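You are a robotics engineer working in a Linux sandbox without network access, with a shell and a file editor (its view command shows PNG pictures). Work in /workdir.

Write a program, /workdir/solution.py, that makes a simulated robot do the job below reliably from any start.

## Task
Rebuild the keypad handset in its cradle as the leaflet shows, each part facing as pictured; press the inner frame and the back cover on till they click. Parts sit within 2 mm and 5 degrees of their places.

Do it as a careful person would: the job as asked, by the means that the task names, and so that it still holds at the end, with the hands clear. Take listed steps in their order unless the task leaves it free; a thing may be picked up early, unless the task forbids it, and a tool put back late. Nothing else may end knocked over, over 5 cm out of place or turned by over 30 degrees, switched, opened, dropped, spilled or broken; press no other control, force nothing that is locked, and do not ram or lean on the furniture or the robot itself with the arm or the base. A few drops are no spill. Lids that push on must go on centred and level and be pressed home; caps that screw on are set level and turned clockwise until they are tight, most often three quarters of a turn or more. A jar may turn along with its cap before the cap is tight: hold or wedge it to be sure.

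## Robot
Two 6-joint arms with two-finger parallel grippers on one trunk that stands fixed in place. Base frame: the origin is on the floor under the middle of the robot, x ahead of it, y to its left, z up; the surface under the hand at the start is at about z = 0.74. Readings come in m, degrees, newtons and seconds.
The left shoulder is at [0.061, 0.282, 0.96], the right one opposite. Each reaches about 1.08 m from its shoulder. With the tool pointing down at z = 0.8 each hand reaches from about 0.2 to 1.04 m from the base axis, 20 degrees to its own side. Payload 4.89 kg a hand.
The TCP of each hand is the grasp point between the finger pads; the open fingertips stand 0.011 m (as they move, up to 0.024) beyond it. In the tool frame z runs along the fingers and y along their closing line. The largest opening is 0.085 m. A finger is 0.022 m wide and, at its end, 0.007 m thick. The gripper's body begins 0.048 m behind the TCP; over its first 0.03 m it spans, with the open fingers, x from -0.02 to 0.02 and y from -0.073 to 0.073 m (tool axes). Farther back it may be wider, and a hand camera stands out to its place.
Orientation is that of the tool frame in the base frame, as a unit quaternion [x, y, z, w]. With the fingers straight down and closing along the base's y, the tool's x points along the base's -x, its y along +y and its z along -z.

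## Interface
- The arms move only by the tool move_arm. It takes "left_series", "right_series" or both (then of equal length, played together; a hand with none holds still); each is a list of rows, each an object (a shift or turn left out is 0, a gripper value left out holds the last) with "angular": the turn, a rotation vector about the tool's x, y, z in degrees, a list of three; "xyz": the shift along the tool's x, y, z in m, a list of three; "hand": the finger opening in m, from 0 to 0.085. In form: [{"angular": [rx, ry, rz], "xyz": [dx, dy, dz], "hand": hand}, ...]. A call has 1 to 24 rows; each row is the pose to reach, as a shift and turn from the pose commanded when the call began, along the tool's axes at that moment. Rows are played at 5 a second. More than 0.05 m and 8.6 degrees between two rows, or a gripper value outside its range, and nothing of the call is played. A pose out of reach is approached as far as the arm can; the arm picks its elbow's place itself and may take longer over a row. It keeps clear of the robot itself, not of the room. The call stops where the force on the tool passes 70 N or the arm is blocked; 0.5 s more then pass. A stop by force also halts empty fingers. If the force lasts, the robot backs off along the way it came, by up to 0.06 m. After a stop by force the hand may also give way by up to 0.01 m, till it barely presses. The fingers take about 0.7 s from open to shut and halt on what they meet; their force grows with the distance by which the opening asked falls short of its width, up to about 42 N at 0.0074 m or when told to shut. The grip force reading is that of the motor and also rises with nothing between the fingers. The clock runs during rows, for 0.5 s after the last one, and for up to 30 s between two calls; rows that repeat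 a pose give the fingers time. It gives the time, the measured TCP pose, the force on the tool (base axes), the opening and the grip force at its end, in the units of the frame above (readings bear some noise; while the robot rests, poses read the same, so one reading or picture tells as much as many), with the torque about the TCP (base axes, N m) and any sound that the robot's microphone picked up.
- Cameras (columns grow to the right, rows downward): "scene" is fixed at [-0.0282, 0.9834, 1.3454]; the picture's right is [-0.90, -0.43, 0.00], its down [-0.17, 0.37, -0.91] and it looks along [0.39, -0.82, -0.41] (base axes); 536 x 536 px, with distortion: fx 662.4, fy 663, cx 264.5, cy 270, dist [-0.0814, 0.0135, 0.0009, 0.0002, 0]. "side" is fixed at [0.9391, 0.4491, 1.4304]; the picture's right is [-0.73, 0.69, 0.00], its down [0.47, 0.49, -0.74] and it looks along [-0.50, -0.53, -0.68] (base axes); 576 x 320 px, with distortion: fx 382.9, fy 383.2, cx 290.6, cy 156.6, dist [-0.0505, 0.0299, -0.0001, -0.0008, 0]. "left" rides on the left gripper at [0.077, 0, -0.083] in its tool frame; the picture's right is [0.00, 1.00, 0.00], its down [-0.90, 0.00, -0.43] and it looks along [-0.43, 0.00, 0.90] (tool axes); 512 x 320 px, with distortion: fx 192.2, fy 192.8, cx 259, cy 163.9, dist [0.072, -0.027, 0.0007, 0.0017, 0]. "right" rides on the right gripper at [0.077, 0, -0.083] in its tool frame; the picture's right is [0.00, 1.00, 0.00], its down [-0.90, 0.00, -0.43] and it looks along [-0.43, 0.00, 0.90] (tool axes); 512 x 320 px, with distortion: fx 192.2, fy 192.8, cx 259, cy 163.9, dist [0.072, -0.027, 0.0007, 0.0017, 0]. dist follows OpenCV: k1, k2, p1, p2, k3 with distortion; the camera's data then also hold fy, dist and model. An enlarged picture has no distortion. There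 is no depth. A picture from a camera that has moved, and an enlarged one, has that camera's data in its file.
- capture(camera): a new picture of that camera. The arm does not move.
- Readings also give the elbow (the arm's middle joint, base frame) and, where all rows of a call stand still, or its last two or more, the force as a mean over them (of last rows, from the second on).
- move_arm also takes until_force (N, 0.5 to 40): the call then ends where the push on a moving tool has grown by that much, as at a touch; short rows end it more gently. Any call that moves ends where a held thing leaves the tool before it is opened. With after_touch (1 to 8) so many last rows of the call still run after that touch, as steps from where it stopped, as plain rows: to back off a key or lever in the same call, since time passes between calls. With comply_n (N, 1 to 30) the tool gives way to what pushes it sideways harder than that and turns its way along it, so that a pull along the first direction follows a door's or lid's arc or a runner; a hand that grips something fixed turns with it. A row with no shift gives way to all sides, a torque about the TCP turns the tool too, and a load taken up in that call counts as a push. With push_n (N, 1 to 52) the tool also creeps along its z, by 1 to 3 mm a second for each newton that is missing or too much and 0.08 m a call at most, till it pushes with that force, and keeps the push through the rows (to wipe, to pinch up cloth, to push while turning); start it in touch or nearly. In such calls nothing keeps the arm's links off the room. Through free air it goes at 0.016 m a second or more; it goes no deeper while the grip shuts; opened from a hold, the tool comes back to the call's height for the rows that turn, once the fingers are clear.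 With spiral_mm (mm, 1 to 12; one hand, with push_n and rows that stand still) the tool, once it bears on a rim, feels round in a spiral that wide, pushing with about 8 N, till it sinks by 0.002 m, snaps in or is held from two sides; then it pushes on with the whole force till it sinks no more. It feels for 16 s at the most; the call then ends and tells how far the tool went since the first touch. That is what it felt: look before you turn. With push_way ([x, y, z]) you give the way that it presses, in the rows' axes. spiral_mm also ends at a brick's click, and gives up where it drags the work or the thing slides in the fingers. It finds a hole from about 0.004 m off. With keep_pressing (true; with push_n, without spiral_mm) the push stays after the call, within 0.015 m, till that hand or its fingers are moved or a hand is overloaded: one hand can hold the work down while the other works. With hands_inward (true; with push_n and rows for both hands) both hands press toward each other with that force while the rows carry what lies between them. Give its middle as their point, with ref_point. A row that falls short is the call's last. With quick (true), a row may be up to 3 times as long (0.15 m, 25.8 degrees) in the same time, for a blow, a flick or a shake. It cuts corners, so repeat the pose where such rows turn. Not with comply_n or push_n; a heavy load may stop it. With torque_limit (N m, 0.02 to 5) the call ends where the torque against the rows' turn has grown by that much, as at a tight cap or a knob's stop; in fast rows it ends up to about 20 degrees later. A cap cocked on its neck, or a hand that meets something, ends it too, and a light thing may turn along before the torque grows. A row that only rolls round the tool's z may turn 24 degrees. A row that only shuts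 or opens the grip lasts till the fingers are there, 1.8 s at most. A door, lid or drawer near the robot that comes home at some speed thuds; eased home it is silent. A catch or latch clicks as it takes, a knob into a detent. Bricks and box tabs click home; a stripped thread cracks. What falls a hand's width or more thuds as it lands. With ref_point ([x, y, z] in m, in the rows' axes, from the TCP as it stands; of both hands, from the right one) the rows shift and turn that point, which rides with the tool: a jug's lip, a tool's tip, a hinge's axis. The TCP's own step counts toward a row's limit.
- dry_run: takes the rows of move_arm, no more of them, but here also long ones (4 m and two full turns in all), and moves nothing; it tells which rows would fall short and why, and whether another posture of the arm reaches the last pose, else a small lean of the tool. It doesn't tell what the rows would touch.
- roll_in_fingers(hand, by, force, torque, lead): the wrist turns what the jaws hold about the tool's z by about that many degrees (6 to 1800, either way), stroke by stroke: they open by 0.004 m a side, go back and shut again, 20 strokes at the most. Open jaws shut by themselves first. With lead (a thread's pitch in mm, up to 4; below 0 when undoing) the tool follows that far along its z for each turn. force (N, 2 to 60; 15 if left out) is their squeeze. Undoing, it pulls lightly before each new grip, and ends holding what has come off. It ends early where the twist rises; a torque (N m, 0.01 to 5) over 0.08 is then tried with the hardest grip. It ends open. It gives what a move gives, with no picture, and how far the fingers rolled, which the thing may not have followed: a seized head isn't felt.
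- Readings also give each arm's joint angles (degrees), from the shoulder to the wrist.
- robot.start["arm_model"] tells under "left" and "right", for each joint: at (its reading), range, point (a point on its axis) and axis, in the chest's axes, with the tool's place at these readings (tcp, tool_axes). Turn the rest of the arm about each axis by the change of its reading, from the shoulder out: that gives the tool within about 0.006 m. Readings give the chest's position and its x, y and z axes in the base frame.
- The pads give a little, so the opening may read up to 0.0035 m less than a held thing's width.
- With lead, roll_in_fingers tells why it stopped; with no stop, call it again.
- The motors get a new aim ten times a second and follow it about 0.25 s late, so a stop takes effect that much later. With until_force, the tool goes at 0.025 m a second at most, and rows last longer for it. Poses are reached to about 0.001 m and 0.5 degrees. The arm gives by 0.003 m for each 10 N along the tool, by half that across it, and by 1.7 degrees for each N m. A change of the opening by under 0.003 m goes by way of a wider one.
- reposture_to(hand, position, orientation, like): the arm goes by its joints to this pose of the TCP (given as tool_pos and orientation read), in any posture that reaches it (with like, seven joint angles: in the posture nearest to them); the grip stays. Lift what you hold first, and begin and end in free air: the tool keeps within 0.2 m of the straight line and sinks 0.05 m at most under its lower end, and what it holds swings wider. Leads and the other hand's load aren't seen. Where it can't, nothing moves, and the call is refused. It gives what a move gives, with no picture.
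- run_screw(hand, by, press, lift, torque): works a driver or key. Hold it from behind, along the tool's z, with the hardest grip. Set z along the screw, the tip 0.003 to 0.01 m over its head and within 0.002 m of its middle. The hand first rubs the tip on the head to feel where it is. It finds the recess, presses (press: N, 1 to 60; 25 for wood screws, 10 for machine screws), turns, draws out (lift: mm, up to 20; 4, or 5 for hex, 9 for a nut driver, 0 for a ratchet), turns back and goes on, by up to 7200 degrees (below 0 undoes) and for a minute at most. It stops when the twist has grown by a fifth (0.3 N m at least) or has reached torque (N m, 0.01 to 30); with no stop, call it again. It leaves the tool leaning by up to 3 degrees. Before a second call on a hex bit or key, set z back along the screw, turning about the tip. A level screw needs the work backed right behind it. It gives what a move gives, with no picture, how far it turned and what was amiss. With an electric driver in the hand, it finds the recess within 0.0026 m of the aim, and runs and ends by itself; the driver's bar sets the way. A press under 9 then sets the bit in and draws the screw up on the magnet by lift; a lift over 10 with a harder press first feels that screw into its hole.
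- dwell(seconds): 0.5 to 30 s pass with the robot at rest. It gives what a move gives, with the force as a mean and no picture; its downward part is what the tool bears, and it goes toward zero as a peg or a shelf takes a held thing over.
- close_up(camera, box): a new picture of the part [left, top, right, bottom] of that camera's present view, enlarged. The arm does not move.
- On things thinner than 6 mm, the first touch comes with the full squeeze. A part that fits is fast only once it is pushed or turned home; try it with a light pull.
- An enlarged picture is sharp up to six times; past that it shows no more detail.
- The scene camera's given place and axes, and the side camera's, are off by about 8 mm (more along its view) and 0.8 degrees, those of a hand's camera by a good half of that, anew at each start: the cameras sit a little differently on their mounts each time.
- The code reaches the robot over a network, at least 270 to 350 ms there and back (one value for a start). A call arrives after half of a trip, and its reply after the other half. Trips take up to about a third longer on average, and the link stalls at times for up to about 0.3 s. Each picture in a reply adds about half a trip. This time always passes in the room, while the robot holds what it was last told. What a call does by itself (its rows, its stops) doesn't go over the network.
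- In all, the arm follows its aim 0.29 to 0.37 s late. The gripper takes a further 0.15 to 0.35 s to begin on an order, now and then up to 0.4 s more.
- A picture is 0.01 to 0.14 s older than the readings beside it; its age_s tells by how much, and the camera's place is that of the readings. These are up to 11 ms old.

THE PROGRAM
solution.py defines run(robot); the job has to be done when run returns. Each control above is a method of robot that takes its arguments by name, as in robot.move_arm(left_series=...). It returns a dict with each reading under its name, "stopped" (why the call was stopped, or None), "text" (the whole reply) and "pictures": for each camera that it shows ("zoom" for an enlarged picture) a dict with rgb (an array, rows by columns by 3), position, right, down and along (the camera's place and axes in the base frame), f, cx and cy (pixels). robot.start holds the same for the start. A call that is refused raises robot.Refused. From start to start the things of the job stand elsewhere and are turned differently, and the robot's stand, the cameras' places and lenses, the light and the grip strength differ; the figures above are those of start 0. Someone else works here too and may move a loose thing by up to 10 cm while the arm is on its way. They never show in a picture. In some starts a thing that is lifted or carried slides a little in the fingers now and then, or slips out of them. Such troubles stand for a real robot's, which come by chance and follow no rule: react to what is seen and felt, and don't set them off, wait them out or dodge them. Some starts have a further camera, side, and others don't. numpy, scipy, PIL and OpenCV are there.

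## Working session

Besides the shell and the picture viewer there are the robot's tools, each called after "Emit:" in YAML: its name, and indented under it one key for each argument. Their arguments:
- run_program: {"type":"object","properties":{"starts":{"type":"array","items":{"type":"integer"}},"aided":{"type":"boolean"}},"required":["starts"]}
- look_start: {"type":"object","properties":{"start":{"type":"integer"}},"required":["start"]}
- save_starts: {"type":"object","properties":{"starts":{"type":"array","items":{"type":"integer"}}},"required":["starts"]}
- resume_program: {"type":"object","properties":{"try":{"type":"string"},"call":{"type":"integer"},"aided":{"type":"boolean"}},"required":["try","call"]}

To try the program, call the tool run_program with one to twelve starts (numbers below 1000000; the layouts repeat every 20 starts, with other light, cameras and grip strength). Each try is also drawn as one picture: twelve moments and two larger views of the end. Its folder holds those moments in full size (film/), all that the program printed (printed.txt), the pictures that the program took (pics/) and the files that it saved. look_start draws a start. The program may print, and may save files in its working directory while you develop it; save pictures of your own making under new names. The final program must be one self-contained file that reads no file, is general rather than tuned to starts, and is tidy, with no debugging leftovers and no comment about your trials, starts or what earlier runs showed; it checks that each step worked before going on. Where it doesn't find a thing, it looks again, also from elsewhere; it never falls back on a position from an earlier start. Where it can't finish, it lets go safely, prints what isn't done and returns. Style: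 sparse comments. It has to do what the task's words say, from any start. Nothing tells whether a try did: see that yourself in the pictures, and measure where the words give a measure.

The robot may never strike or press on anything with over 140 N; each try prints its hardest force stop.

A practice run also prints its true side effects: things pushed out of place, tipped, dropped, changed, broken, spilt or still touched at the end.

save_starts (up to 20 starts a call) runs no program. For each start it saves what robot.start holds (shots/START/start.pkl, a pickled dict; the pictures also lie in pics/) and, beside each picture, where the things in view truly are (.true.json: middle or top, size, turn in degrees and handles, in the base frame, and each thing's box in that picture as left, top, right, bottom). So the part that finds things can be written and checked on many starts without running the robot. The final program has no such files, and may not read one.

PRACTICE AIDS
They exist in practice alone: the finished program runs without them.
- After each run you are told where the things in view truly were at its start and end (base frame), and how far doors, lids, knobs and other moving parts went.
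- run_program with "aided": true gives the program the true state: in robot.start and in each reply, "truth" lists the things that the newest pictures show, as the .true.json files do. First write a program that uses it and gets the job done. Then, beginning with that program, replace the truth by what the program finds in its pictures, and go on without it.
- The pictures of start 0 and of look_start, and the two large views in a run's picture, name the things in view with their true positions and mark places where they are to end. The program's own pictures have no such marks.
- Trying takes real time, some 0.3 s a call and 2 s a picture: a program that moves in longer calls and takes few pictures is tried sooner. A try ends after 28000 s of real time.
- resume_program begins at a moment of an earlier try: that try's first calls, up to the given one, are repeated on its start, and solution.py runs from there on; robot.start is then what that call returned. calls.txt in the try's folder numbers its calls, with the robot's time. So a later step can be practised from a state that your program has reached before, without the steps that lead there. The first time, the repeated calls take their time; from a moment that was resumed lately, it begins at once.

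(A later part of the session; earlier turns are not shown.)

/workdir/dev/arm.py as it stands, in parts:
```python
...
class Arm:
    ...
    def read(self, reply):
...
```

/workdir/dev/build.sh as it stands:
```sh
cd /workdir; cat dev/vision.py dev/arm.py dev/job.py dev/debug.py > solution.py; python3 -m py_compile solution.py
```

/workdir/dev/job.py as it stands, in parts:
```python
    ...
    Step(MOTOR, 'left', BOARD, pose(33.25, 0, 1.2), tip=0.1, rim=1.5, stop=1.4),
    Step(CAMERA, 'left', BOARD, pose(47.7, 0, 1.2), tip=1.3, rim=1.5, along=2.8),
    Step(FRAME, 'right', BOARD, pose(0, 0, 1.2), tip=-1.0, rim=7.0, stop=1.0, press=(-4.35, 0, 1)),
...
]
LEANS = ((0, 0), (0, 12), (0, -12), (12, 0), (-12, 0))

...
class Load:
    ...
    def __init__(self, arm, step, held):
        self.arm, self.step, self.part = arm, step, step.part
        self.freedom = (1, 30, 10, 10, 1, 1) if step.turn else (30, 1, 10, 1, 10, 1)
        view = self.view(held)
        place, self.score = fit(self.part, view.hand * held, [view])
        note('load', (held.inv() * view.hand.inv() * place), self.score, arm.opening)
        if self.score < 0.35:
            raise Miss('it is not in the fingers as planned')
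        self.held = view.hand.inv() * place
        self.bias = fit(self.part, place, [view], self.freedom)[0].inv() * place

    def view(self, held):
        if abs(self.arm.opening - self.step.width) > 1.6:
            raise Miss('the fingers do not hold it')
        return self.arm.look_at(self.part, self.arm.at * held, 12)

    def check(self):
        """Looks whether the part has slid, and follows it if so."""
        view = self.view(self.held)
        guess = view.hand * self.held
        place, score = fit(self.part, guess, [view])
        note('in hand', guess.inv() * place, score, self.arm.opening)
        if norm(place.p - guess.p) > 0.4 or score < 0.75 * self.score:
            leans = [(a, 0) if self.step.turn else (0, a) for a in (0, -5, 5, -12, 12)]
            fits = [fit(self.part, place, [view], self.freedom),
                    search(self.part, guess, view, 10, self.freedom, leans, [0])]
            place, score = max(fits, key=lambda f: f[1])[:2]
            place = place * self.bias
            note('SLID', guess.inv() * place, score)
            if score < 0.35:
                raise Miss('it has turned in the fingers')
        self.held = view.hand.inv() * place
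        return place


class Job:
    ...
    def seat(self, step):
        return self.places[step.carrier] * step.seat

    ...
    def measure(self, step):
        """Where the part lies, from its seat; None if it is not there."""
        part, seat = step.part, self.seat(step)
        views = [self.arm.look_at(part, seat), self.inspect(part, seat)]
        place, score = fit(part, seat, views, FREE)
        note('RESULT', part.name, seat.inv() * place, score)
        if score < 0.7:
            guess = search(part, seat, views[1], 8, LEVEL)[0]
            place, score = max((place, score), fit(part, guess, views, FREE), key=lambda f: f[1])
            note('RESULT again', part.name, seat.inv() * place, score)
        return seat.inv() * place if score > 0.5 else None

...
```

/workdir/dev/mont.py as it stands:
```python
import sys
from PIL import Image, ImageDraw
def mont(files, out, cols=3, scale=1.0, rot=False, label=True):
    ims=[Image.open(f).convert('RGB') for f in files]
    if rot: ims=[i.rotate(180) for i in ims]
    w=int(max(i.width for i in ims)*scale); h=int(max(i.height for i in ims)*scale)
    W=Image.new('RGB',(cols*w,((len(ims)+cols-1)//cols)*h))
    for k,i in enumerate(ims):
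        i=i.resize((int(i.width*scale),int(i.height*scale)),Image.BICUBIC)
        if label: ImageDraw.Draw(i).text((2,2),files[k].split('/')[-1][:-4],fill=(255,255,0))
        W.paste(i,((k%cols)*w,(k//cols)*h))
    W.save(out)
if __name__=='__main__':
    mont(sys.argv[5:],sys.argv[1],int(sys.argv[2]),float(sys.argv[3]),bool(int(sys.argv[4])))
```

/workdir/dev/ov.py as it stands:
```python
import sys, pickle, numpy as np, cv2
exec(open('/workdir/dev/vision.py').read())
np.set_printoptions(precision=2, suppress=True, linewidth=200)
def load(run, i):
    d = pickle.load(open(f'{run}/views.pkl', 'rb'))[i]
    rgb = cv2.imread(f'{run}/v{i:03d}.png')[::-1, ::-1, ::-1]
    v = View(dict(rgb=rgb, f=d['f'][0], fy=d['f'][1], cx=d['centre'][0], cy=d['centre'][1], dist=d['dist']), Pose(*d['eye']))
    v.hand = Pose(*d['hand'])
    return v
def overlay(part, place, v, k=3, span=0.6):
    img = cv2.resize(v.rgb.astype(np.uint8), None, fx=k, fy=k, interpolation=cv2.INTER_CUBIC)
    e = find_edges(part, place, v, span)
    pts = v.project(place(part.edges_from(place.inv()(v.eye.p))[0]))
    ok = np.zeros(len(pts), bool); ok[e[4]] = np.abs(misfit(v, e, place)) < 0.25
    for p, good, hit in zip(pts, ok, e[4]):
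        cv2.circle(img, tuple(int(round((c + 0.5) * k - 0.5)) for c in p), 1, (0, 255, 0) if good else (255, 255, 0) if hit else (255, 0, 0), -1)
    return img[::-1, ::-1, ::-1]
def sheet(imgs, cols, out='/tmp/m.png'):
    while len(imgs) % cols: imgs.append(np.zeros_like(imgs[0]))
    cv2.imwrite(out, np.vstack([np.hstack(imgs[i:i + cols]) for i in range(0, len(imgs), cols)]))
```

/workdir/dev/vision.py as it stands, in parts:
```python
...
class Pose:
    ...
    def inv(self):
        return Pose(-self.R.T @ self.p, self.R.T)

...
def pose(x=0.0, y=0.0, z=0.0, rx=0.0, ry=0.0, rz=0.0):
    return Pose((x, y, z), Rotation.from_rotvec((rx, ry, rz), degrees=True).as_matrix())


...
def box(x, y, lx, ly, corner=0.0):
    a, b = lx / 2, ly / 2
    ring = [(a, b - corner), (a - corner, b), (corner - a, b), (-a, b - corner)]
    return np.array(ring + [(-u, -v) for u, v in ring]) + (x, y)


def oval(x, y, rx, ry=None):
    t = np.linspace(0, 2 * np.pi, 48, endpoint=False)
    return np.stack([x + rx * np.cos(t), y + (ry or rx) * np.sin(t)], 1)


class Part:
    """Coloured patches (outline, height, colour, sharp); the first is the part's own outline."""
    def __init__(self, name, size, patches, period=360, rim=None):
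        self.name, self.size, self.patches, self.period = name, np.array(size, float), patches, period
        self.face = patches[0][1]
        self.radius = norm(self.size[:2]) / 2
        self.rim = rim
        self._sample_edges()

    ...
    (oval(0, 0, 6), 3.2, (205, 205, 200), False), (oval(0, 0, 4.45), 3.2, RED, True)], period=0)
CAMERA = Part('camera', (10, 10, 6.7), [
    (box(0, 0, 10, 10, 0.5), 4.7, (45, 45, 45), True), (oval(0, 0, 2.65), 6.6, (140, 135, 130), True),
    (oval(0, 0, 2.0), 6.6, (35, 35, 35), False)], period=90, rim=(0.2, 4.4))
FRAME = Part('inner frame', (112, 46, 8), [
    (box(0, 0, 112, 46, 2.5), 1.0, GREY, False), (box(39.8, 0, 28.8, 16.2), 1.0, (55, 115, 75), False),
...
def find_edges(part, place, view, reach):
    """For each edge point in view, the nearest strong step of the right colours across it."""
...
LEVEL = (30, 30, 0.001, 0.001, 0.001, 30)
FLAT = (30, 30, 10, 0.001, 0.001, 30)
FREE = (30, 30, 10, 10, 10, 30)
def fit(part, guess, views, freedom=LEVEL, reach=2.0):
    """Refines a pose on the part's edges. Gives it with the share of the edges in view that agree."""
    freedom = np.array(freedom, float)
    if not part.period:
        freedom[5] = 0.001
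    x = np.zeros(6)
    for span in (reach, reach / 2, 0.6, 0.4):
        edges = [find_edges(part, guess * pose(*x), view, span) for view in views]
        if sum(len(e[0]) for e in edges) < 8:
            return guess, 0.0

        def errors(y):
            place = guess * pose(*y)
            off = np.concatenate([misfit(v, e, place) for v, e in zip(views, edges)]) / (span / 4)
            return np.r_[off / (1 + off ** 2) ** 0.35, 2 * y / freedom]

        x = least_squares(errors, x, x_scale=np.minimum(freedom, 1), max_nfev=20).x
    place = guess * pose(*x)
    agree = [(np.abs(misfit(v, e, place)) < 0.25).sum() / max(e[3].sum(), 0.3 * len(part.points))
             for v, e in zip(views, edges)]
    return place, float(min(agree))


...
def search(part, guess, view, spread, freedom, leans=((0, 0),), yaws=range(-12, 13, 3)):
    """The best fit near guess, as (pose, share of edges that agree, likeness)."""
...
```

```bash
cd /workdir; cat runs/016_start2/log.txt | cut -c1-250; for s in 3 4; do sed -n '/---- camera/,$p' runs/016_start$s/log.txt | head -12| cut -c1-250; done; grep -h ">>" runs/016_*/log.txt | cut -c1-200
```

```text
[3 v0 6s] shell 0.86 <[409.61 -51.26 762.  ] [0. 0. 0.]>
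[16 v6 30s] calib view 1.00
[16 v6 30s] calib view 1.00
[16 v6 30s] calib view 1.00
[16 v6 30s] calib view 1.00
[16 v6 30s] calib view 1.00
[16 v6 30s] calib view 1.00
[21 v6 44s] calib [ 1.61  1.17  6.92 -0.18  0.18 -0.08  4.55  2.05  0.03  0.13] <[412.92 -49.81 762.03] [0. 0. 0.]> 0.09 764.03 [-0.4   0.67 -0.25]
[36 v12 73s] calib view 1.00
[36 v12 73s] calib view 1.00
[36 v12 73s] calib view 1.00
[36 v12 73s] calib view 1.00
[36 v12 73s] calib view 1.00
[36 v12 73s] calib view 1.00
[40 v12 86s] calib [-0.09  4.08  0.65  0.45 -0.37  0.48  2.74 -0.69 -0.2  -0.56] <[412.83 -49.81 761.83] [ 0.    0.   -0.16]> 0.06 763.83 [-0.73 -1.31 -0.01]
[43 v13 90s] ---- earpiece ((0.72 [487.61 114.34 755.03] 0) (0.41 [362.01 194.34 755.03] 150) (0.31 [442.01  58.74 755.03] 0))
[45 v14 95s] inspect ((<[488.16 115.3  755.03] [ 0.   0.  -0.2]> 1.00 0.94))
[48 v15 100s] before <[487.97 115.35 755.5 ] [ 0.81  1.   -0.11]> 1.00
[50 v15 105s] gripped 7.90 11.20 <[-0.11  0.01 -0.11] [ 0.24 -0.4   0.05]>
[51 v16 105s] load <[ 0.04 -0.69 -0.  ] [-0.    0.   -0.51]> 0.94 7.90
[55 v17 111s] in hand <[ 0.    0.03 -0.  ] [0.   0.   0.13]> 1.00 7.90
[57 v17 114s] hover True [ 0.17 -0.15  4.9 ]
[60 v18 118s] in hand <[ 0. -0. -0.] [ 0.   -0.    0.11]> 1.00 7.90
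[60 v18 118s] down <[-0.26  0.06  2.01] [-0.19 -0.13  0.03]> [-0.5 -0.5  3. ] 0
[66 v20 128s] RESULT earpiece <[0.06 0.59 0.88] [ 0.99  0.9  -0.05]> 1.00
[68 v21 132s] ---- display ((0.90 [461.73  43.86 755.03] -1) (0.32 [430.93  43.86 755.03] -177) (0.21 [363.42  41.49 755.03] 113))
[70 v22 136s] inspect ((<[463.11  45.23 754.8 ] [-0.    0.   -0.18]> 1.00 0.95) (<[475.27  45.19 754.84] [ -0.   -0.  179.8]> 0.34 0.12))
[73 v23 140s] before <[463.1   45.16 754.78] [-0.21  0.39 -0.2 ]> 1.00
[76 v23 145s] gripped 36.10 10.00 <[-0.29 -0.04 -0.21] [ 0.46  0.   -0.2 ]>
[77 v24 145s] load <[-0.02  0.04 -0.  ] [ 0.    0.   -0.19]> 0.88 36.10
[81 v25 151s] in hand <[-0.01  0.01 -0.  ] [0.   0.   0.01]> 0.90 36.10
[83 v25 155s] hover True [ 0.21 -0.12  3.2 ]
[86 v26 159s] in hand <[ 0.01  0.   -0.  ] [ 0.  0. -0.]> 0.89 36.10
[86 v26 159s] down <[ 0.51 -0.04  0.19] [ 0.02 -0.18 -0.1 ]> [ 0.6 -0.2  2.7] 0
[92 v28 167s] RESULT display <[-0.27  0.01  0.31] [-0.1   0.8  -0.16]> 0.97
[94 v29 171s] ---- keypad ((0.89 [362.41  44.29 755.03] 0) (0.21 [408.43 192.96 755.03] 177) (0.08 [304.59 268.48 755.03] -148))
[96 v30 175s] inspect ((<[363.45  45.31 754.4 ] [-0.    0.   -0.18]> 1.00 0.91) (<[356.28  45.72 757.45] [ -0.    -0.   167.86]> 0.13 0.33))
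[99 v31 179s] before <[363.35  45.3  754.88] [-0.23  0.34 -0.2 ]> 1.00
[102 v31 185s] gripped 38.30 11.70 <[0.38 0.11 0.16] [0.34 0.34 0.26]>
[103 v32 185s] load <[-0.14  0.05 -0.  ] [0.   0.   0.18]> 1.00 38.30
[107 v33 191s] in hand <[ 0.   -0.01 -0.  ] [ 0.    0.   -0.02]> 1.00 38.30
[111 v33 197s] hover True [0.33 0.02 3.4 ]
[114 v34 201s] in hand <[ 0.  0. -0.] [ 0.    0.   -0.03]> 1.00 38.30
[114 v34 201s] down <[ 0.46 -0.19  0.62] [-0.06  0.08  0.28]> [-0.5 -0.2  3.7] 0
[120 v36 210s] RESULT keypad <[ 0.4  -0.2   0.13] [-0.25  0.7  -0.23]> 1.00
[122 v37 213s] ---- main board ((0.86 [412.95 195.41 755.03] 0) (0.25 [349.61 -21.26 755.03] -144) (0.24 [471.28 -14.59 755.03] 148))
[124 v38 218s] inspect ((<[412.86 195.34 754.95] [-0.   -0.   -0.21]> 0.97 0.83) (<[406.46 195.31 755.27] [ -0.     0.   179.68]> 0.19 0.51))
[127 v39 222s] before <[412.84 195.23 754.68] [-0.15 -0.18 -0.21]> 0.97
[129 v39 226s] gripped 43.90 9.00 <[0.43 0.03 0.39] [ 0.23 -0.11  0.25]>
[130 v40 226s] load <[-0.25  0.01 -0.  ] [-0.    0.    0.18]> 0.93 43.90
[134 v41 233s] in hand <[-0.01 -0.01 -0.  ] [-0.    0.   -0.02]> 0.93 43.90
[138 v41 240s] hover True [0.24 0.11 5.8 ]
[142 v42 246s] in hand <[ 0.08  0.   -0.  ] [ 0.    0.   -0.05]> 0.91 43.90
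[142 v42 246s] down <[ 0.47 -0.16 -0.16] [-0.33 -0.26 -0.23]> [-0.4  0.4  2.6] 0
[148 v44 254s] RESULT main board <[ 0.45 -0.2  -0.3 ] [-0.12 -0.09 -0.26]> 0.95
[150 v45 258s] ---- vibration motor ((0.85 [337.61 114.74 755.03] 0) (0.15 [316.81 265.94 755.03] 0) (0.14 [370.81 265.94 755.03] 0))
[152 v46 261s] inspect ((<[338.1  115.21 755.03] [-0.  0. -0.]> 1.00 0.97))
[155 v47 266s] before <[337.94 115.2  755.19] [-0.31  2.3  -0.  ]> 1.00
[157 v47 270s] gripped 11.90 12.00 <[ 0.45 -0.29  0.14] [-0.34 -0.23 -0.23]>
[158 v48 270s] load <[ 0.14  0.05 -0.  ] [ 0.  0. -0.]> 1.00 11.90
[162 v49 276s] in hand <[-0.02  0.01 -0.  ] [ 0.  0. -0.]> 1.00 11.90
[163 v49 278s] hover True [-0.   -0.14  3.2 ]
[166 v50 283s] in hand <[-0.  0. -0.] [ 0.  0. -0.]> 1.00 11.90
[166 v50 283s] down <[ 0.32 -0.16  1.09] [ 0.1  -0.26 -0.27]> [-1.   0.6  2.2] 0
[172 v52 291s] RESULT vibration motor <[ 0.05  0.94 -0.12] [-0.51  1.87  0.  ]> 1.00
[174 v53 294s] ---- camera ((0.59 [412.81 114.74 755.03] 75) (0.08 [347.61  -8.46 755.03] 60) (0.04 [370.01  -8.86 755.03] 60))
[176 v54 298s] inspect ((<[413.22 115.34 755.03] [-0.   -0.   89.75]> 0.99 0.84))
[179 v55 302s] before <[412.65 115.34 755.41] [ 0.84  4.86 -0.22]> 0.78
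[181 v55 306s] gripped 10.00 24.20 <[-0.05  0.05  0.62] [0.34 0.   0.23]>
[182 v56 306s] load <[ 0.18  0.05 -0.  ] [-0.    0.    5.48]> 0.63 10.00
[186 v57 313s] in hand <[-0.    0.02 -0.  ] [-0.    0.    0.93]> 0.65 10.00
[187 v57 315s] hover True [-0.06 -0.13  2.7 ]
[190 v58 319s] in hand <[ 0.    0.02 -0.  ] [0.   0.   0.24]> 0.65 10.00
[190 v58 319s] down <[-0.33 -0.16  1.34] [-0.27 -0.03  0.28]> [ 0.1 -0.3  3.4] 0
[192 v59 321s] in hand <[-0.02 -0.04 -0.  ] [  0.     0.   -14.45]> 0.63 10.00
[193 v59 323s] hover True [ 0.11 -0.21  2.7 ]
[196 v60 327s] in hand <[ 0.05  0.04 -0.  ] [ 0.    0.   14.77]> 0.60 10.00
[196 v60 327s] down <[ 0.78 -0.44  1.37] [ 0.1  -0.03 14.62]> [-0.7  1.   2.3] 0
[200 v61 332s] in hand <[-0.06 -0.03 -0.  ] [ -0.    0.  -14.4]> 0.68 10.00
[201 v61 335s] hover True [0.01 0.   3.  ]
[204 v62 339s] in hand <[ 0.05  0.01 -0.  ] [-0.    0.   -0.58]> 0.59 10.00
[204 v62 339s] down <[0.33 0.11 0.73] [ 0.35  0.08 -0.54]> [-0.3  0.2  2.4] 0
[210 v64 346s] RESULT camera <[ 0.55 -1.31 -0.62] [-6.42  2.44  4.7 ]> 0.67
[210 v64 346s] RESULT again camera <[ 0.55 -1.31 -0.62] [-6.42  2.44  4.7 ]> 0.67
[210 v64 346s] MISS it did not sit in its place
[212 v65 350s] ---- camera ((0.00 [348.41  -8.46 755.03] 60) (-0.01 [355.61  -8.06 755.03] 45) (-0.02 [368.41  -8.86 755.03] 30))
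[214 v66 354s] ---- camera ((0.67 [402.41 -64.46 755.03] 0) (0.35 [464.41 -52.86 755.03] 0) (0.26 [ 466.81 -133.26  755.03] 45))
[216 v67 358s] inspect ((<[403.35 -61.91 755.03] [ 0.   -0.   -0.46]> 0.44 0.77))
[216 v67 358s] inspect lean <[402.49 -62.23 760.62] [-0.01 -8.35 -0.45]> 0.57 0.78
[219 v68 363s] before <[402.42 -62.57 762.5 ] [ -3.78 -11.24  -1.02]> 0.39
[219 v68 363s] MISS it is no longer where it was seen
[222 v69 368s] ---- camera ((0.02 [348.01  -8.86 755.03] 60) (0.01 [358.41  -8.46 755.03] 60) (-0.00 [371.21  -8.86 755.03] 60))
[224 v70 372s] ---- camera ((0.68 [402.81 -64.06 755.03] 0) (0.38 [464.81 -52.46 755.03] 0) (0.29 [ 464.01 -130.06  755.03] 15))
[226 v71 376s] inspect ((<[403.28 -61.75 755.03] [-0.   -0.   -0.41]> 0.44 0.76))
[226 v71 376s] inspect lean <[402.58 -62.17 760.4 ] [-0.48 -9.   -0.61]> 0.57 0.77
[229 v72 380s] before <[402.37 -62.43 762.58] [ -2.05 -10.69  -0.87]> 0.39
[229 v72 380s] MISS it is no longer where it was seen
[232 v73 386s] ---- camera ((-0.04 [347.61  -8.86 755.03] 60) (-0.05 [355.21  -8.46 755.03] 60) (-0.05 [374.81  -8.86 755.03] 60))
[234 v74 390s] ---- camera ((0.67 [402.41 -64.06 755.03] 0) (0.37 [464.41 -52.86 755.03] 0) (0.26 [ 463.61 -130.86  755.03] 0))
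[236 v75 393s] inspect ((<[403.08 -61.97 755.03] [ 0.   -0.   -0.48]> 0.44 0.77))
[236 v75 393s] inspect lean <[402.87 -61.81 757.08] [ 7.45 -5.24  0.23]> 0.59 0.76
[239 v76 397s] before <[401.75 -61.75 761.66] [ 6.57 -4.63 -0.15]> 0.22
[239 v76 397s] MISS it is no longer where it was seen
[239 v76 397s] STOPPED it is no longer where it was seen
[173 v53 290s] ---- camera ((0.59 [412.55 214.81 755.03] 15) (0.12 [349.75  92.01 755.03] 15) (0.11 [357.35  92.01 755.03] 0))
[175 v54 294s] inspect ((<[413.01 215.09 755.03] [ 0.    0.   -0.18]> 0.89 0.78))
[178 v55 298s] before <[412.61 215.2  755.32] [ 1.91  3.79 -0.34]> 0.77
[180 v55 302s] gripped 10.10 8.70 <[0.31 0.08 0.22] [ 0.11 -0.11 -0.34]>
[181 v56 302s] load <[ 0.19 -0.06 -0.  ] [0.   0.   3.68]> 0.68 10.10
[185 v57 309s] in hand <[ 0.02 -0.01 -0.  ] [-0.    0.   -7.81]> 0.68 10.10
[188 v57 314s] hover True [ 0.33 -0.02  2.9 ]
[191 v58 318s] in hand <[-0.03 -0.02 -0.  ] [0.   0.   0.85]> 0.63 10.10
[191 v58 318s] down <[ 0.06 -0.24  0.14] [-0.3   0.19  0.53]> [-0.5 -0.3  3.1] 0
[197 v60 325s] RESULT camera <[-0.87 -0.62 -0.47] [-9.05  5.14  0.82]> 0.73
[197 v60 325s] MISS it did not sit in its place
[199 v61 329s] ---- camera ((0.07 [360.15  92.01 755.03] 75) (0.07 [349.75  92.01 755.03] 15) (0.06 [452.55  92.01 755.03] 75))
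[174 v53 291s] ---- camera ((0.64 [463.17 215.22 754.93] 75) (0.06 [397.97  92.42 754.93] 75) (0.05 [406.37  92.42 754.93] 75))
[176 v54 295s] inspect ((<[463.08 215.22 754.93] [ 0.    0.   89.89]> 0.88 0.77))
[179 v55 299s] before <[462.84 215.23 755.16] [ 0.74  3.72 -0.26]> 0.83
[181 v55 304s] gripped 9.80 21.50 <[ 0.04  0.23 -0.28] [-0.11 -0.11 -0.14]>
[182 v56 304s] load <[ 0.41 -0.05 -0.  ] [0.   0.   6.54]> 0.67 9.80
[186 v57 310s] in hand <[ 0.03  0.   -0.  ] [ 0.    0.   -1.72]> 0.74 9.80
[187 v57 312s] hover True [ 0.28 -0.07  3.09]
[190 v58 316s] in hand <[-0.73 -0.33  0.  ] [-0.    0.   -5.31]> 0.39 9.80
[190 v58 316s] SLID <[ 5.04 -0.05 -5.03] [ -0.01 -16.13  -0.12]> 0.59
[190 v58 316s] down <[ 5.41 -0.06 -5.29] [  0.07 -16.12  -0.07]> [-1.   0.7  2.6] 0
[192 v59 319s] in hand <[ 0.6  -0.03 -0.  ] [ 0.    0.   -2.65]> 0.54 9.80
[192 v59 319s] SLID <[-2.68  0.24  3.51] [ 0.63 17.48 -2.7 ]> 0.73
```

```bash
cd /workdir; R=runs/016_start2; S=runs/016_start3; T=runs/016_start4; python3 dev/mont.py /tmp/m.png 4 1.0 0 $R/v054.png $R/v055.png $R/v056.png $R/v058.png $R/v063.png $R/v064.png $S/v054.png $S/v058.png $S/v059.png $S/v060.png $T/v054.png $T/v058.png; grep -h TRUE $R/trace.txt | head -30
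```

```text
      TRUE white keypad [363.  45. 756.] (-90.0, 0)
      TRUE silver display [463.  45. 756.] (-90.0, 0)
      TRUE small black earpiece [488. 115. 756.] (-90.0, 0)
      TRUE green main board [413. 195. 756.] (-90.0, 0)
      TRUE square phone camera [413. 115. 758.] (-90.0, 0)
      TRUE round vibration motor [338. 115. 757.] (-90.0, 0)
      TRUE gold loudspeaker [ 493. -220.  757.] (-90.0, 0)
      TRUE orange sim card [ 428. -220.  755.] (-90.0, 0)
      TRUE yellow battery [ 343. -220.  758.] (-90.0, 0)
      TRUE grey inner frame [ 413. -145.  759.] (-90.0, 0)
      TRUE blue back cover [ 345. -334.  755.] (-4.0, 0)
      TRUE blue front shell [413. -50. 767.] (-90.0, 0)
      TRUE aluminium cradle [413. -50. 757.] (-90.0, 0)
      TRUE green work board [413. -50. 747.] (-90.0, 0)
      TRUE keypad phone leaflet [717. -92. 873.] (-89.0, 0)
      TRUE small black earpiece [488. 115. 757.] (-90.0, 0)
      TRUE small black earpiece [461. -49. 776.] (-89.0, 1)
      TRUE small black earpiece [461. -50. 767.] (-90.0, 1)
      TRUE small black earpiece [462. -50. 765.] (-90.0, 0)
      TRUE silver display [463.  45. 757.] (-90.0, 0)
      TRUE silver display [433. -49. 775.] (-90.0, 0)
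      TRUE silver display [433. -50. 766.] (-90.0, 0)
      TRUE silver display [432. -50. 765.] (-90.0, 0)
      TRUE small black earpiece [461. -49. 765.] (-90.0, 0)
      TRUE white keypad [387. -50. 776.] (-90.0, 1)
      TRUE white keypad [387. -50. 766.] (-90.0, 0)
      TRUE small black earpiece [461. -50. 765.] (-90.0, 0)
      TRUE white keypad [387. -50. 765.] (-90.0, 0)
      TRUE small black earpiece [461. -49. 765.] (-90.0, 0)
      TRUE green main board [414. -50. 781.] (-90.0, 0)
```

View /tmp/m.png

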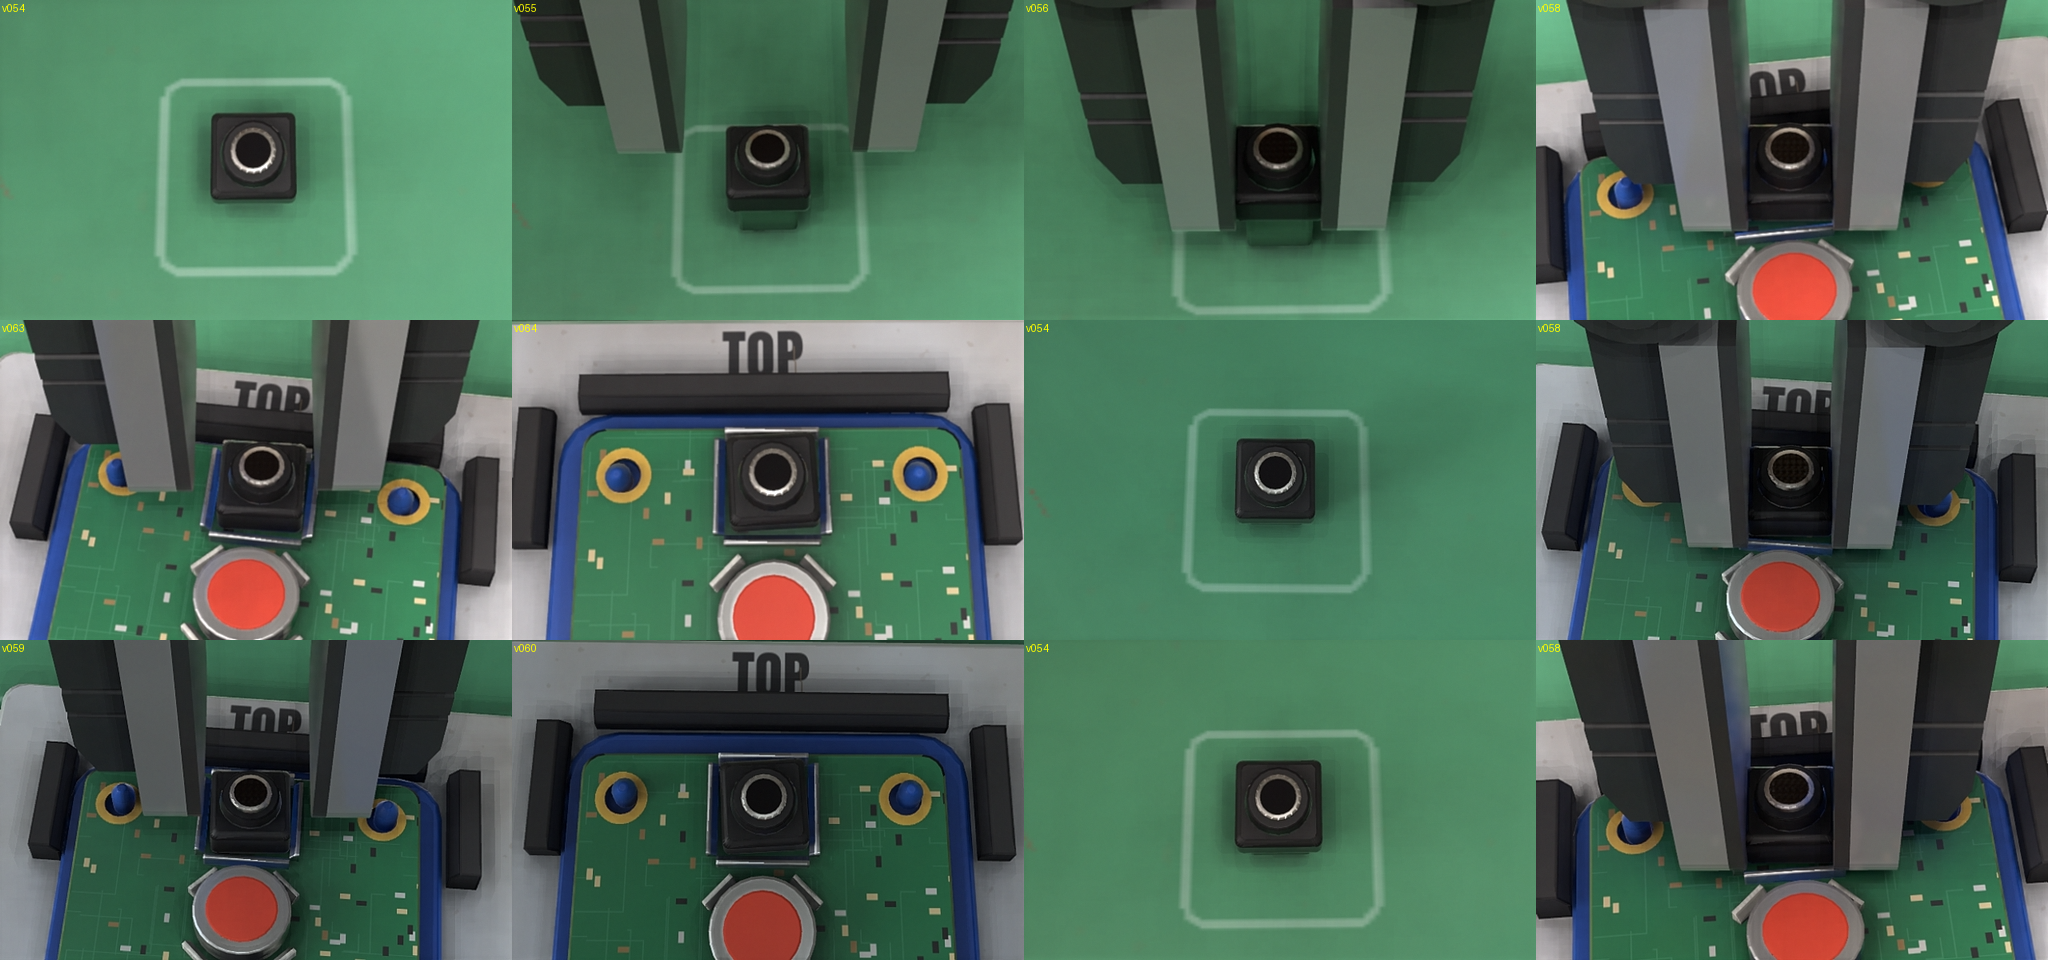

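```bash
cd /workdir; cat > /tmp/a.py <<'E'
exec(open('/workdir/dev/ov.py').read())
runs={'runs/016_start2':((413,115),(54,55),(63,64)),'runs/016_start3':((413,215),(54,55),(59,60)),'runs/016_start4':((463,215),(54,55),None)}
for ro,ri,h in ((2.65,2.0,6.6),(2.7,2.05,6.7),(2.75,2.05,6.7),(2.7,2.1,6.7)):
  LENS=Part('lens',(10,10,6.7),[(box(0,0,10,10,0.5),4.7,(45,45,45),False),(oval(0,0,ro),h,(140,135,130),True),(oval(0,0,ri),h,(35,35,35),True)],period=0)
  print(ro,ri,h)
  for R,(xy,a,b) in runs.items():
    vs=[load(R,i) for i in a]
    g=pose(*xy,755)
    p,s=fit(LENS,g,vs,FLAT)
    out=[]
    for v in vs:
        e=find_edges(LENS,p,v,0.4)
        out.append([round(float(np.median(e[5][e[4]&(LENS.owner==k)])),2) for k in (1,2)])
    print(R,(g.inv()*p).p,s,out)
    if b:
        vs=[load(R,i) for i in b]
        g=pose(xy[0]+47.7,xy[1]-165,768.4)
        p,s=fit(LENS,g,vs,FLAT)
        print('    placed',(g.inv()*p).p,s)
imgs=[]
for R,(xy,a,b) in runs.items():
    vs=[load(R,i) for i in a]
    p,s=fit(CAMERA,pose(*xy,755),vs,FLAT)
    print(p.p,s)
    imgs+=[overlay(CAMERA,p,v,5)[400:1300,900:1700] for v in vs]
sheet(imgs,3)
E
python3 /tmp/a.py
```

```text
2.65 2.0 6.6
runs/016_start2 [0.08 0.24 0.7 ] 0.9322033898305084 [[-0.12, 0.02], [-0.06, 0.02]]
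    placed [ 1.02 -0.87 -0.46] 1.0
runs/016_start3 [-0.02 -0.03  0.5 ] 0.9830508474576272 [[-0.08, 0.04], [-0.05, 0.04]]
    placed [-0.6   0.55 -0.32] 1.0
runs/016_start4 [0.17 0.14 0.34] 0.9322033898305084 [[-0.1, 0.05], [-0.06, 0.04]]
2.7 2.05 6.7
runs/016_start2 [0.12 0.24 0.55] 0.7833333333333333 [[-0.19, -0.03], [-0.11, -0.02]]
    placed [ 1.05 -0.86 -0.59] 1.0
runs/016_start3 [ 0.   -0.04  0.39] 0.8666666666666667 [[-0.16, -0.01], [-0.1, -0.0]]
    placed [-0.58  0.55 -0.4 ] 1.0
runs/016_start4 [0.19 0.15 0.24] 0.9 [[-0.17, -0.01], [-0.11, 0.01]]
2.75 2.05 6.7
runs/016_start2 [0.12 0.29 0.54] 0.7213114754098361 [[-0.22, -0.03], [-0.17, -0.02]]
    placed [ 1.04 -0.84 -0.6 ] 0.9344262295081968
runs/016_start3 [ 0.03 -0.05  0.37] 0.7377049180327869 [[-0.21, -0.01], [-0.15, 0.0]]
    placed [-0.6   0.54 -0.34] 0.9672131147540983
runs/016_start4 [0.19 0.17 0.25] 0.7377049180327869 [[-0.22, -0.0], [-0.16, 0.01]]
2.7 2.1 6.7
runs/016_start2 [0.17 0.25 0.4 ] 0.8032786885245902 [[-0.19, -0.09], [-0.12, -0.07]]
    placed [ 1.1  -0.85 -0.71] 1.0
runs/016_start3 [ 0.02 -0.02  0.33] 0.9016393442622951 [[-0.16, -0.05], [-0.11, -0.05]]
    placed [-0.52  0.55 -0.54] 1.0
runs/016_start4 [0.24 0.16 0.14] 0.9344262295081968 [[-0.17, -0.06], [-0.11, -0.04]]
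[413.15 115.26 755.62] 0.7926829268292683
[412.91 215.   755.61] 0.7682926829268293
[463.02 215.15 755.56] 0.7926829268292683
```

View /tmp/m.png

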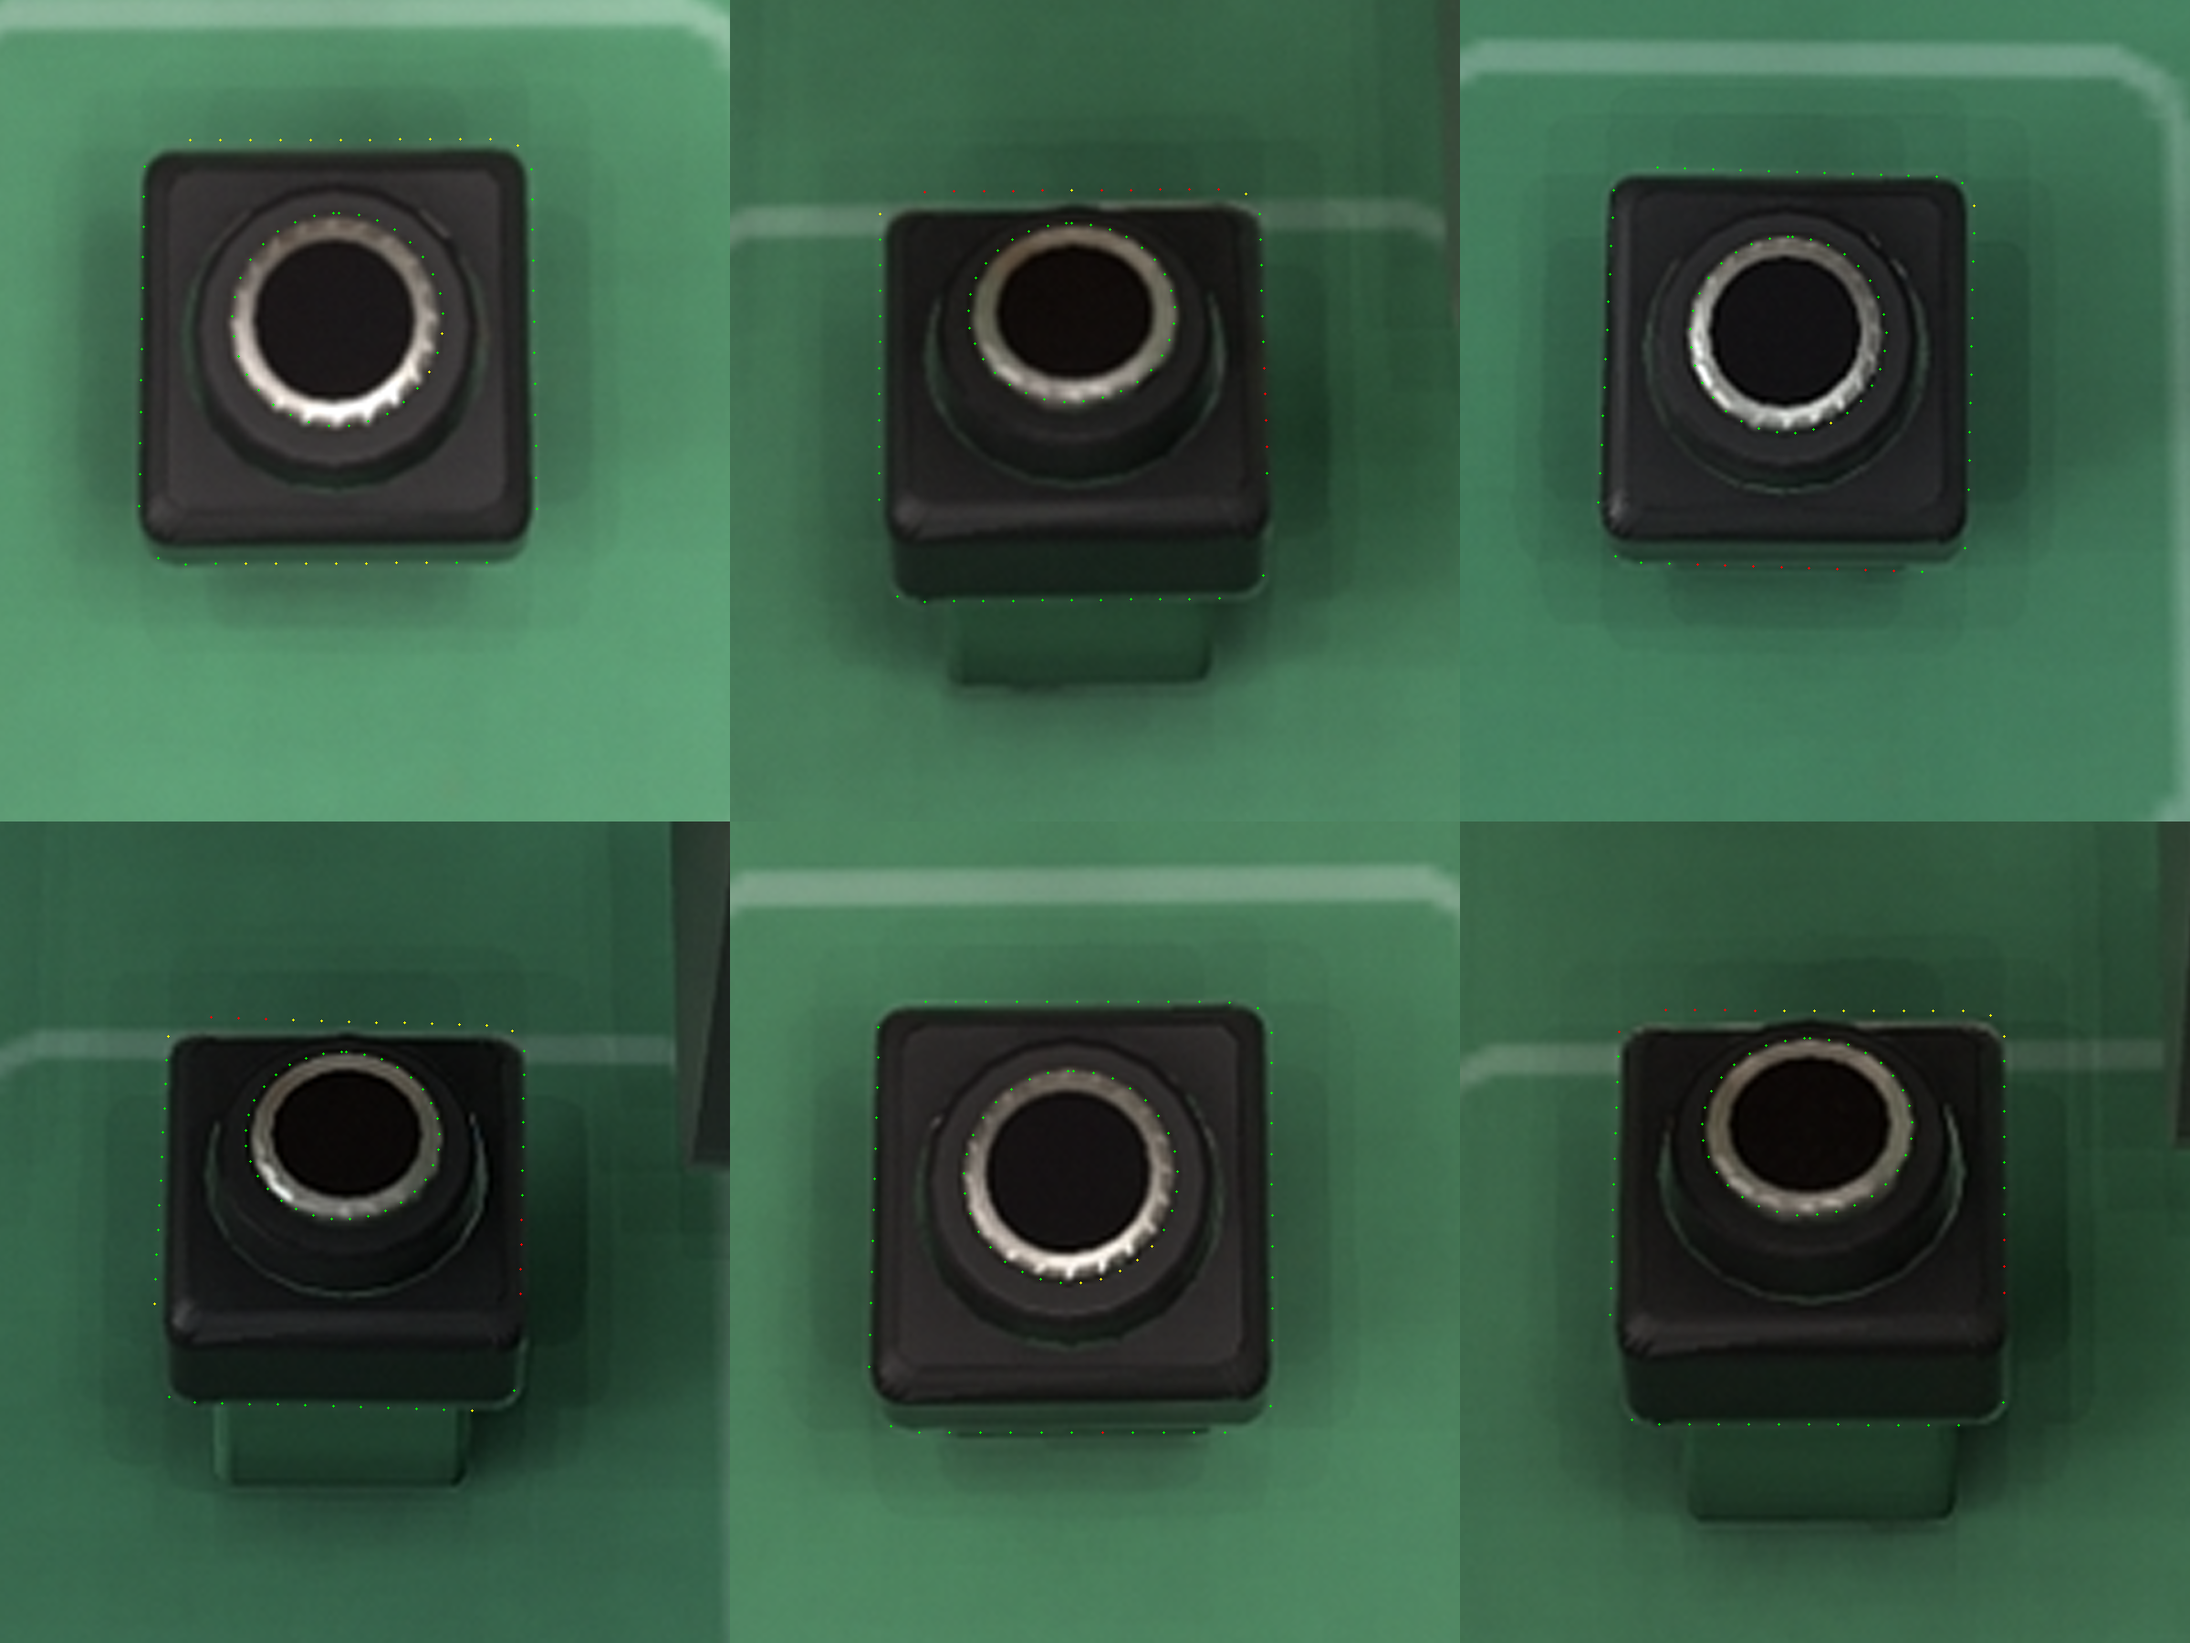

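```bash
cd /workdir; python3 - <<'E'
s=open('dev/vision.py').read()
a=s.index("CAMERA = Part("); b=s.index("FRAME = Part(")
s=s[:a]+'''RING = [(oval(0, 0, 2.58), 6.7, (140, 135, 130), True), (oval(0, 0, 2.02), 6.7, (35, 35, 35), True)]
CAMERA = Part('camera', (10, 10, 6.7), [(box(0, 0, 9.8, 9.8, 0.5), 4.2, (45, 45, 45), True)] + RING,
              period=90, rim=(0.2, 3.9))
# Its black body does not show between the fingers or in its socket.
CAMERA.mark = Part('lens', (10, 10, 6.7), [(box(0, 0, 9.8, 9.8, 0.5), 4.2, (45, 45, 45), False)] + RING, period=0)
'''+s[b:]
s=s.replace("        self.rim = rim\n","        self.rim, self.mark = rim, self\n")
s=s.replace('''    if not part.period:
        freedom[5] = 0.001
''','''    if not part.period:
        freedom[3:] = np.minimum(freedom[3:], (2, 2, 0.001))
''')
open('dev/vision.py','w').write(s)
s=open('dev/job.py').read()
s=s.replace("self.arm, self.step, self.part = arm, step, step.part\n","self.arm, self.step, self.part = arm, step, step.part.mark\n")
s=s.replace("part, seat = step.part, self.seat(step)\n        views","part, seat = step.part.mark, self.seat(step)\n        views")
s=s.replace("tip=1.3, rim=1.5, along=2.8)","tip=1.0, rim=1.5, along=2.8, stop=1.0)")
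s=s.replace("place, self.score = fit(self.part, view.hand * held, [view])","place, self.score = fit(self.part, view.hand * held, [view], PINCHED)")
s=s.replace("place, score = fit(self.part, guess, [view])\n","place, score = fit(self.part, guess, [view], PINCHED)\n")
s=s.replace("LEANS = (","PINCHED = (30, 30, 0.001, 0.001, 0.001, 0.3)\nLEANS = (")
s=s.replace("(1, 30, 10, 10, 1, 1) if step.turn else (30, 1, 10, 1, 10, 1)","(1, 30, 10, 10, 0.5, 0.3) if step.turn else (30, 1, 10, 0.5, 10, 0.3)")
open('dev/job.py','w').write(s)
E
cat > /tmp/a.py <<'E'
exec(open('/workdir/dev/ov.py').read())
runs={'runs/016_start2':((413,115),(54,55),(63,64)),'runs/016_start3':((413,215),(54,55),(59,60)),'runs/016_start4':((463,215),(54,55),None)}
for R,(xy,a,b) in runs.items():
    vs=[load(R,i) for i in a]
    g=pose(*xy,755)
    p,s=fit(CAMERA,g,vs,FREE)
    print(R,(g.inv()*p).p,p.turn,s)
    if b:
        vs=[load(R,i) for i in b]
        g=pose(xy[0]+47.7,xy[1]-165,768.4)
        p,s=fit(CAMERA.mark,g,vs,FREE)
        print('    placed',(g.inv()*p).p,p.turn,s)
v=load('runs/016_start2',67)
p,s,a=search(CAMERA,pose(403,-62,755),v,12,LEVEL); print(s,a)
print(search(CAMERA,p,v,8,FREE,((0, 0), (0, 12), (0, -12), (12, 0), (-12, 0)))[1:])
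E
python3 /tmp/a.py; sh dev/build.sh
```

```text
runs/016_start2 [0.06 0.25 0.56] [-0.23  0.4  -0.31] 0.9619047619047619
    placed [ 1.07 -0.87 -0.55] [-0.23 -0.39  0.  ] 1.0
runs/016_start3 [ 0.01 -0.05  0.36] [-0.68  0.05 -0.21] 0.9238095238095239
    placed [-0.55  0.54 -0.32] [ 0.03 -0.62 -0.  ] 1.0
runs/016_start4 [0.17 0.16 0.29] [-0.07 -0.05 -0.19] 0.9238095238095239
0.3142857142857143 0.75199955701828
(0.42857142857142855, 0.7638184428215027)
```

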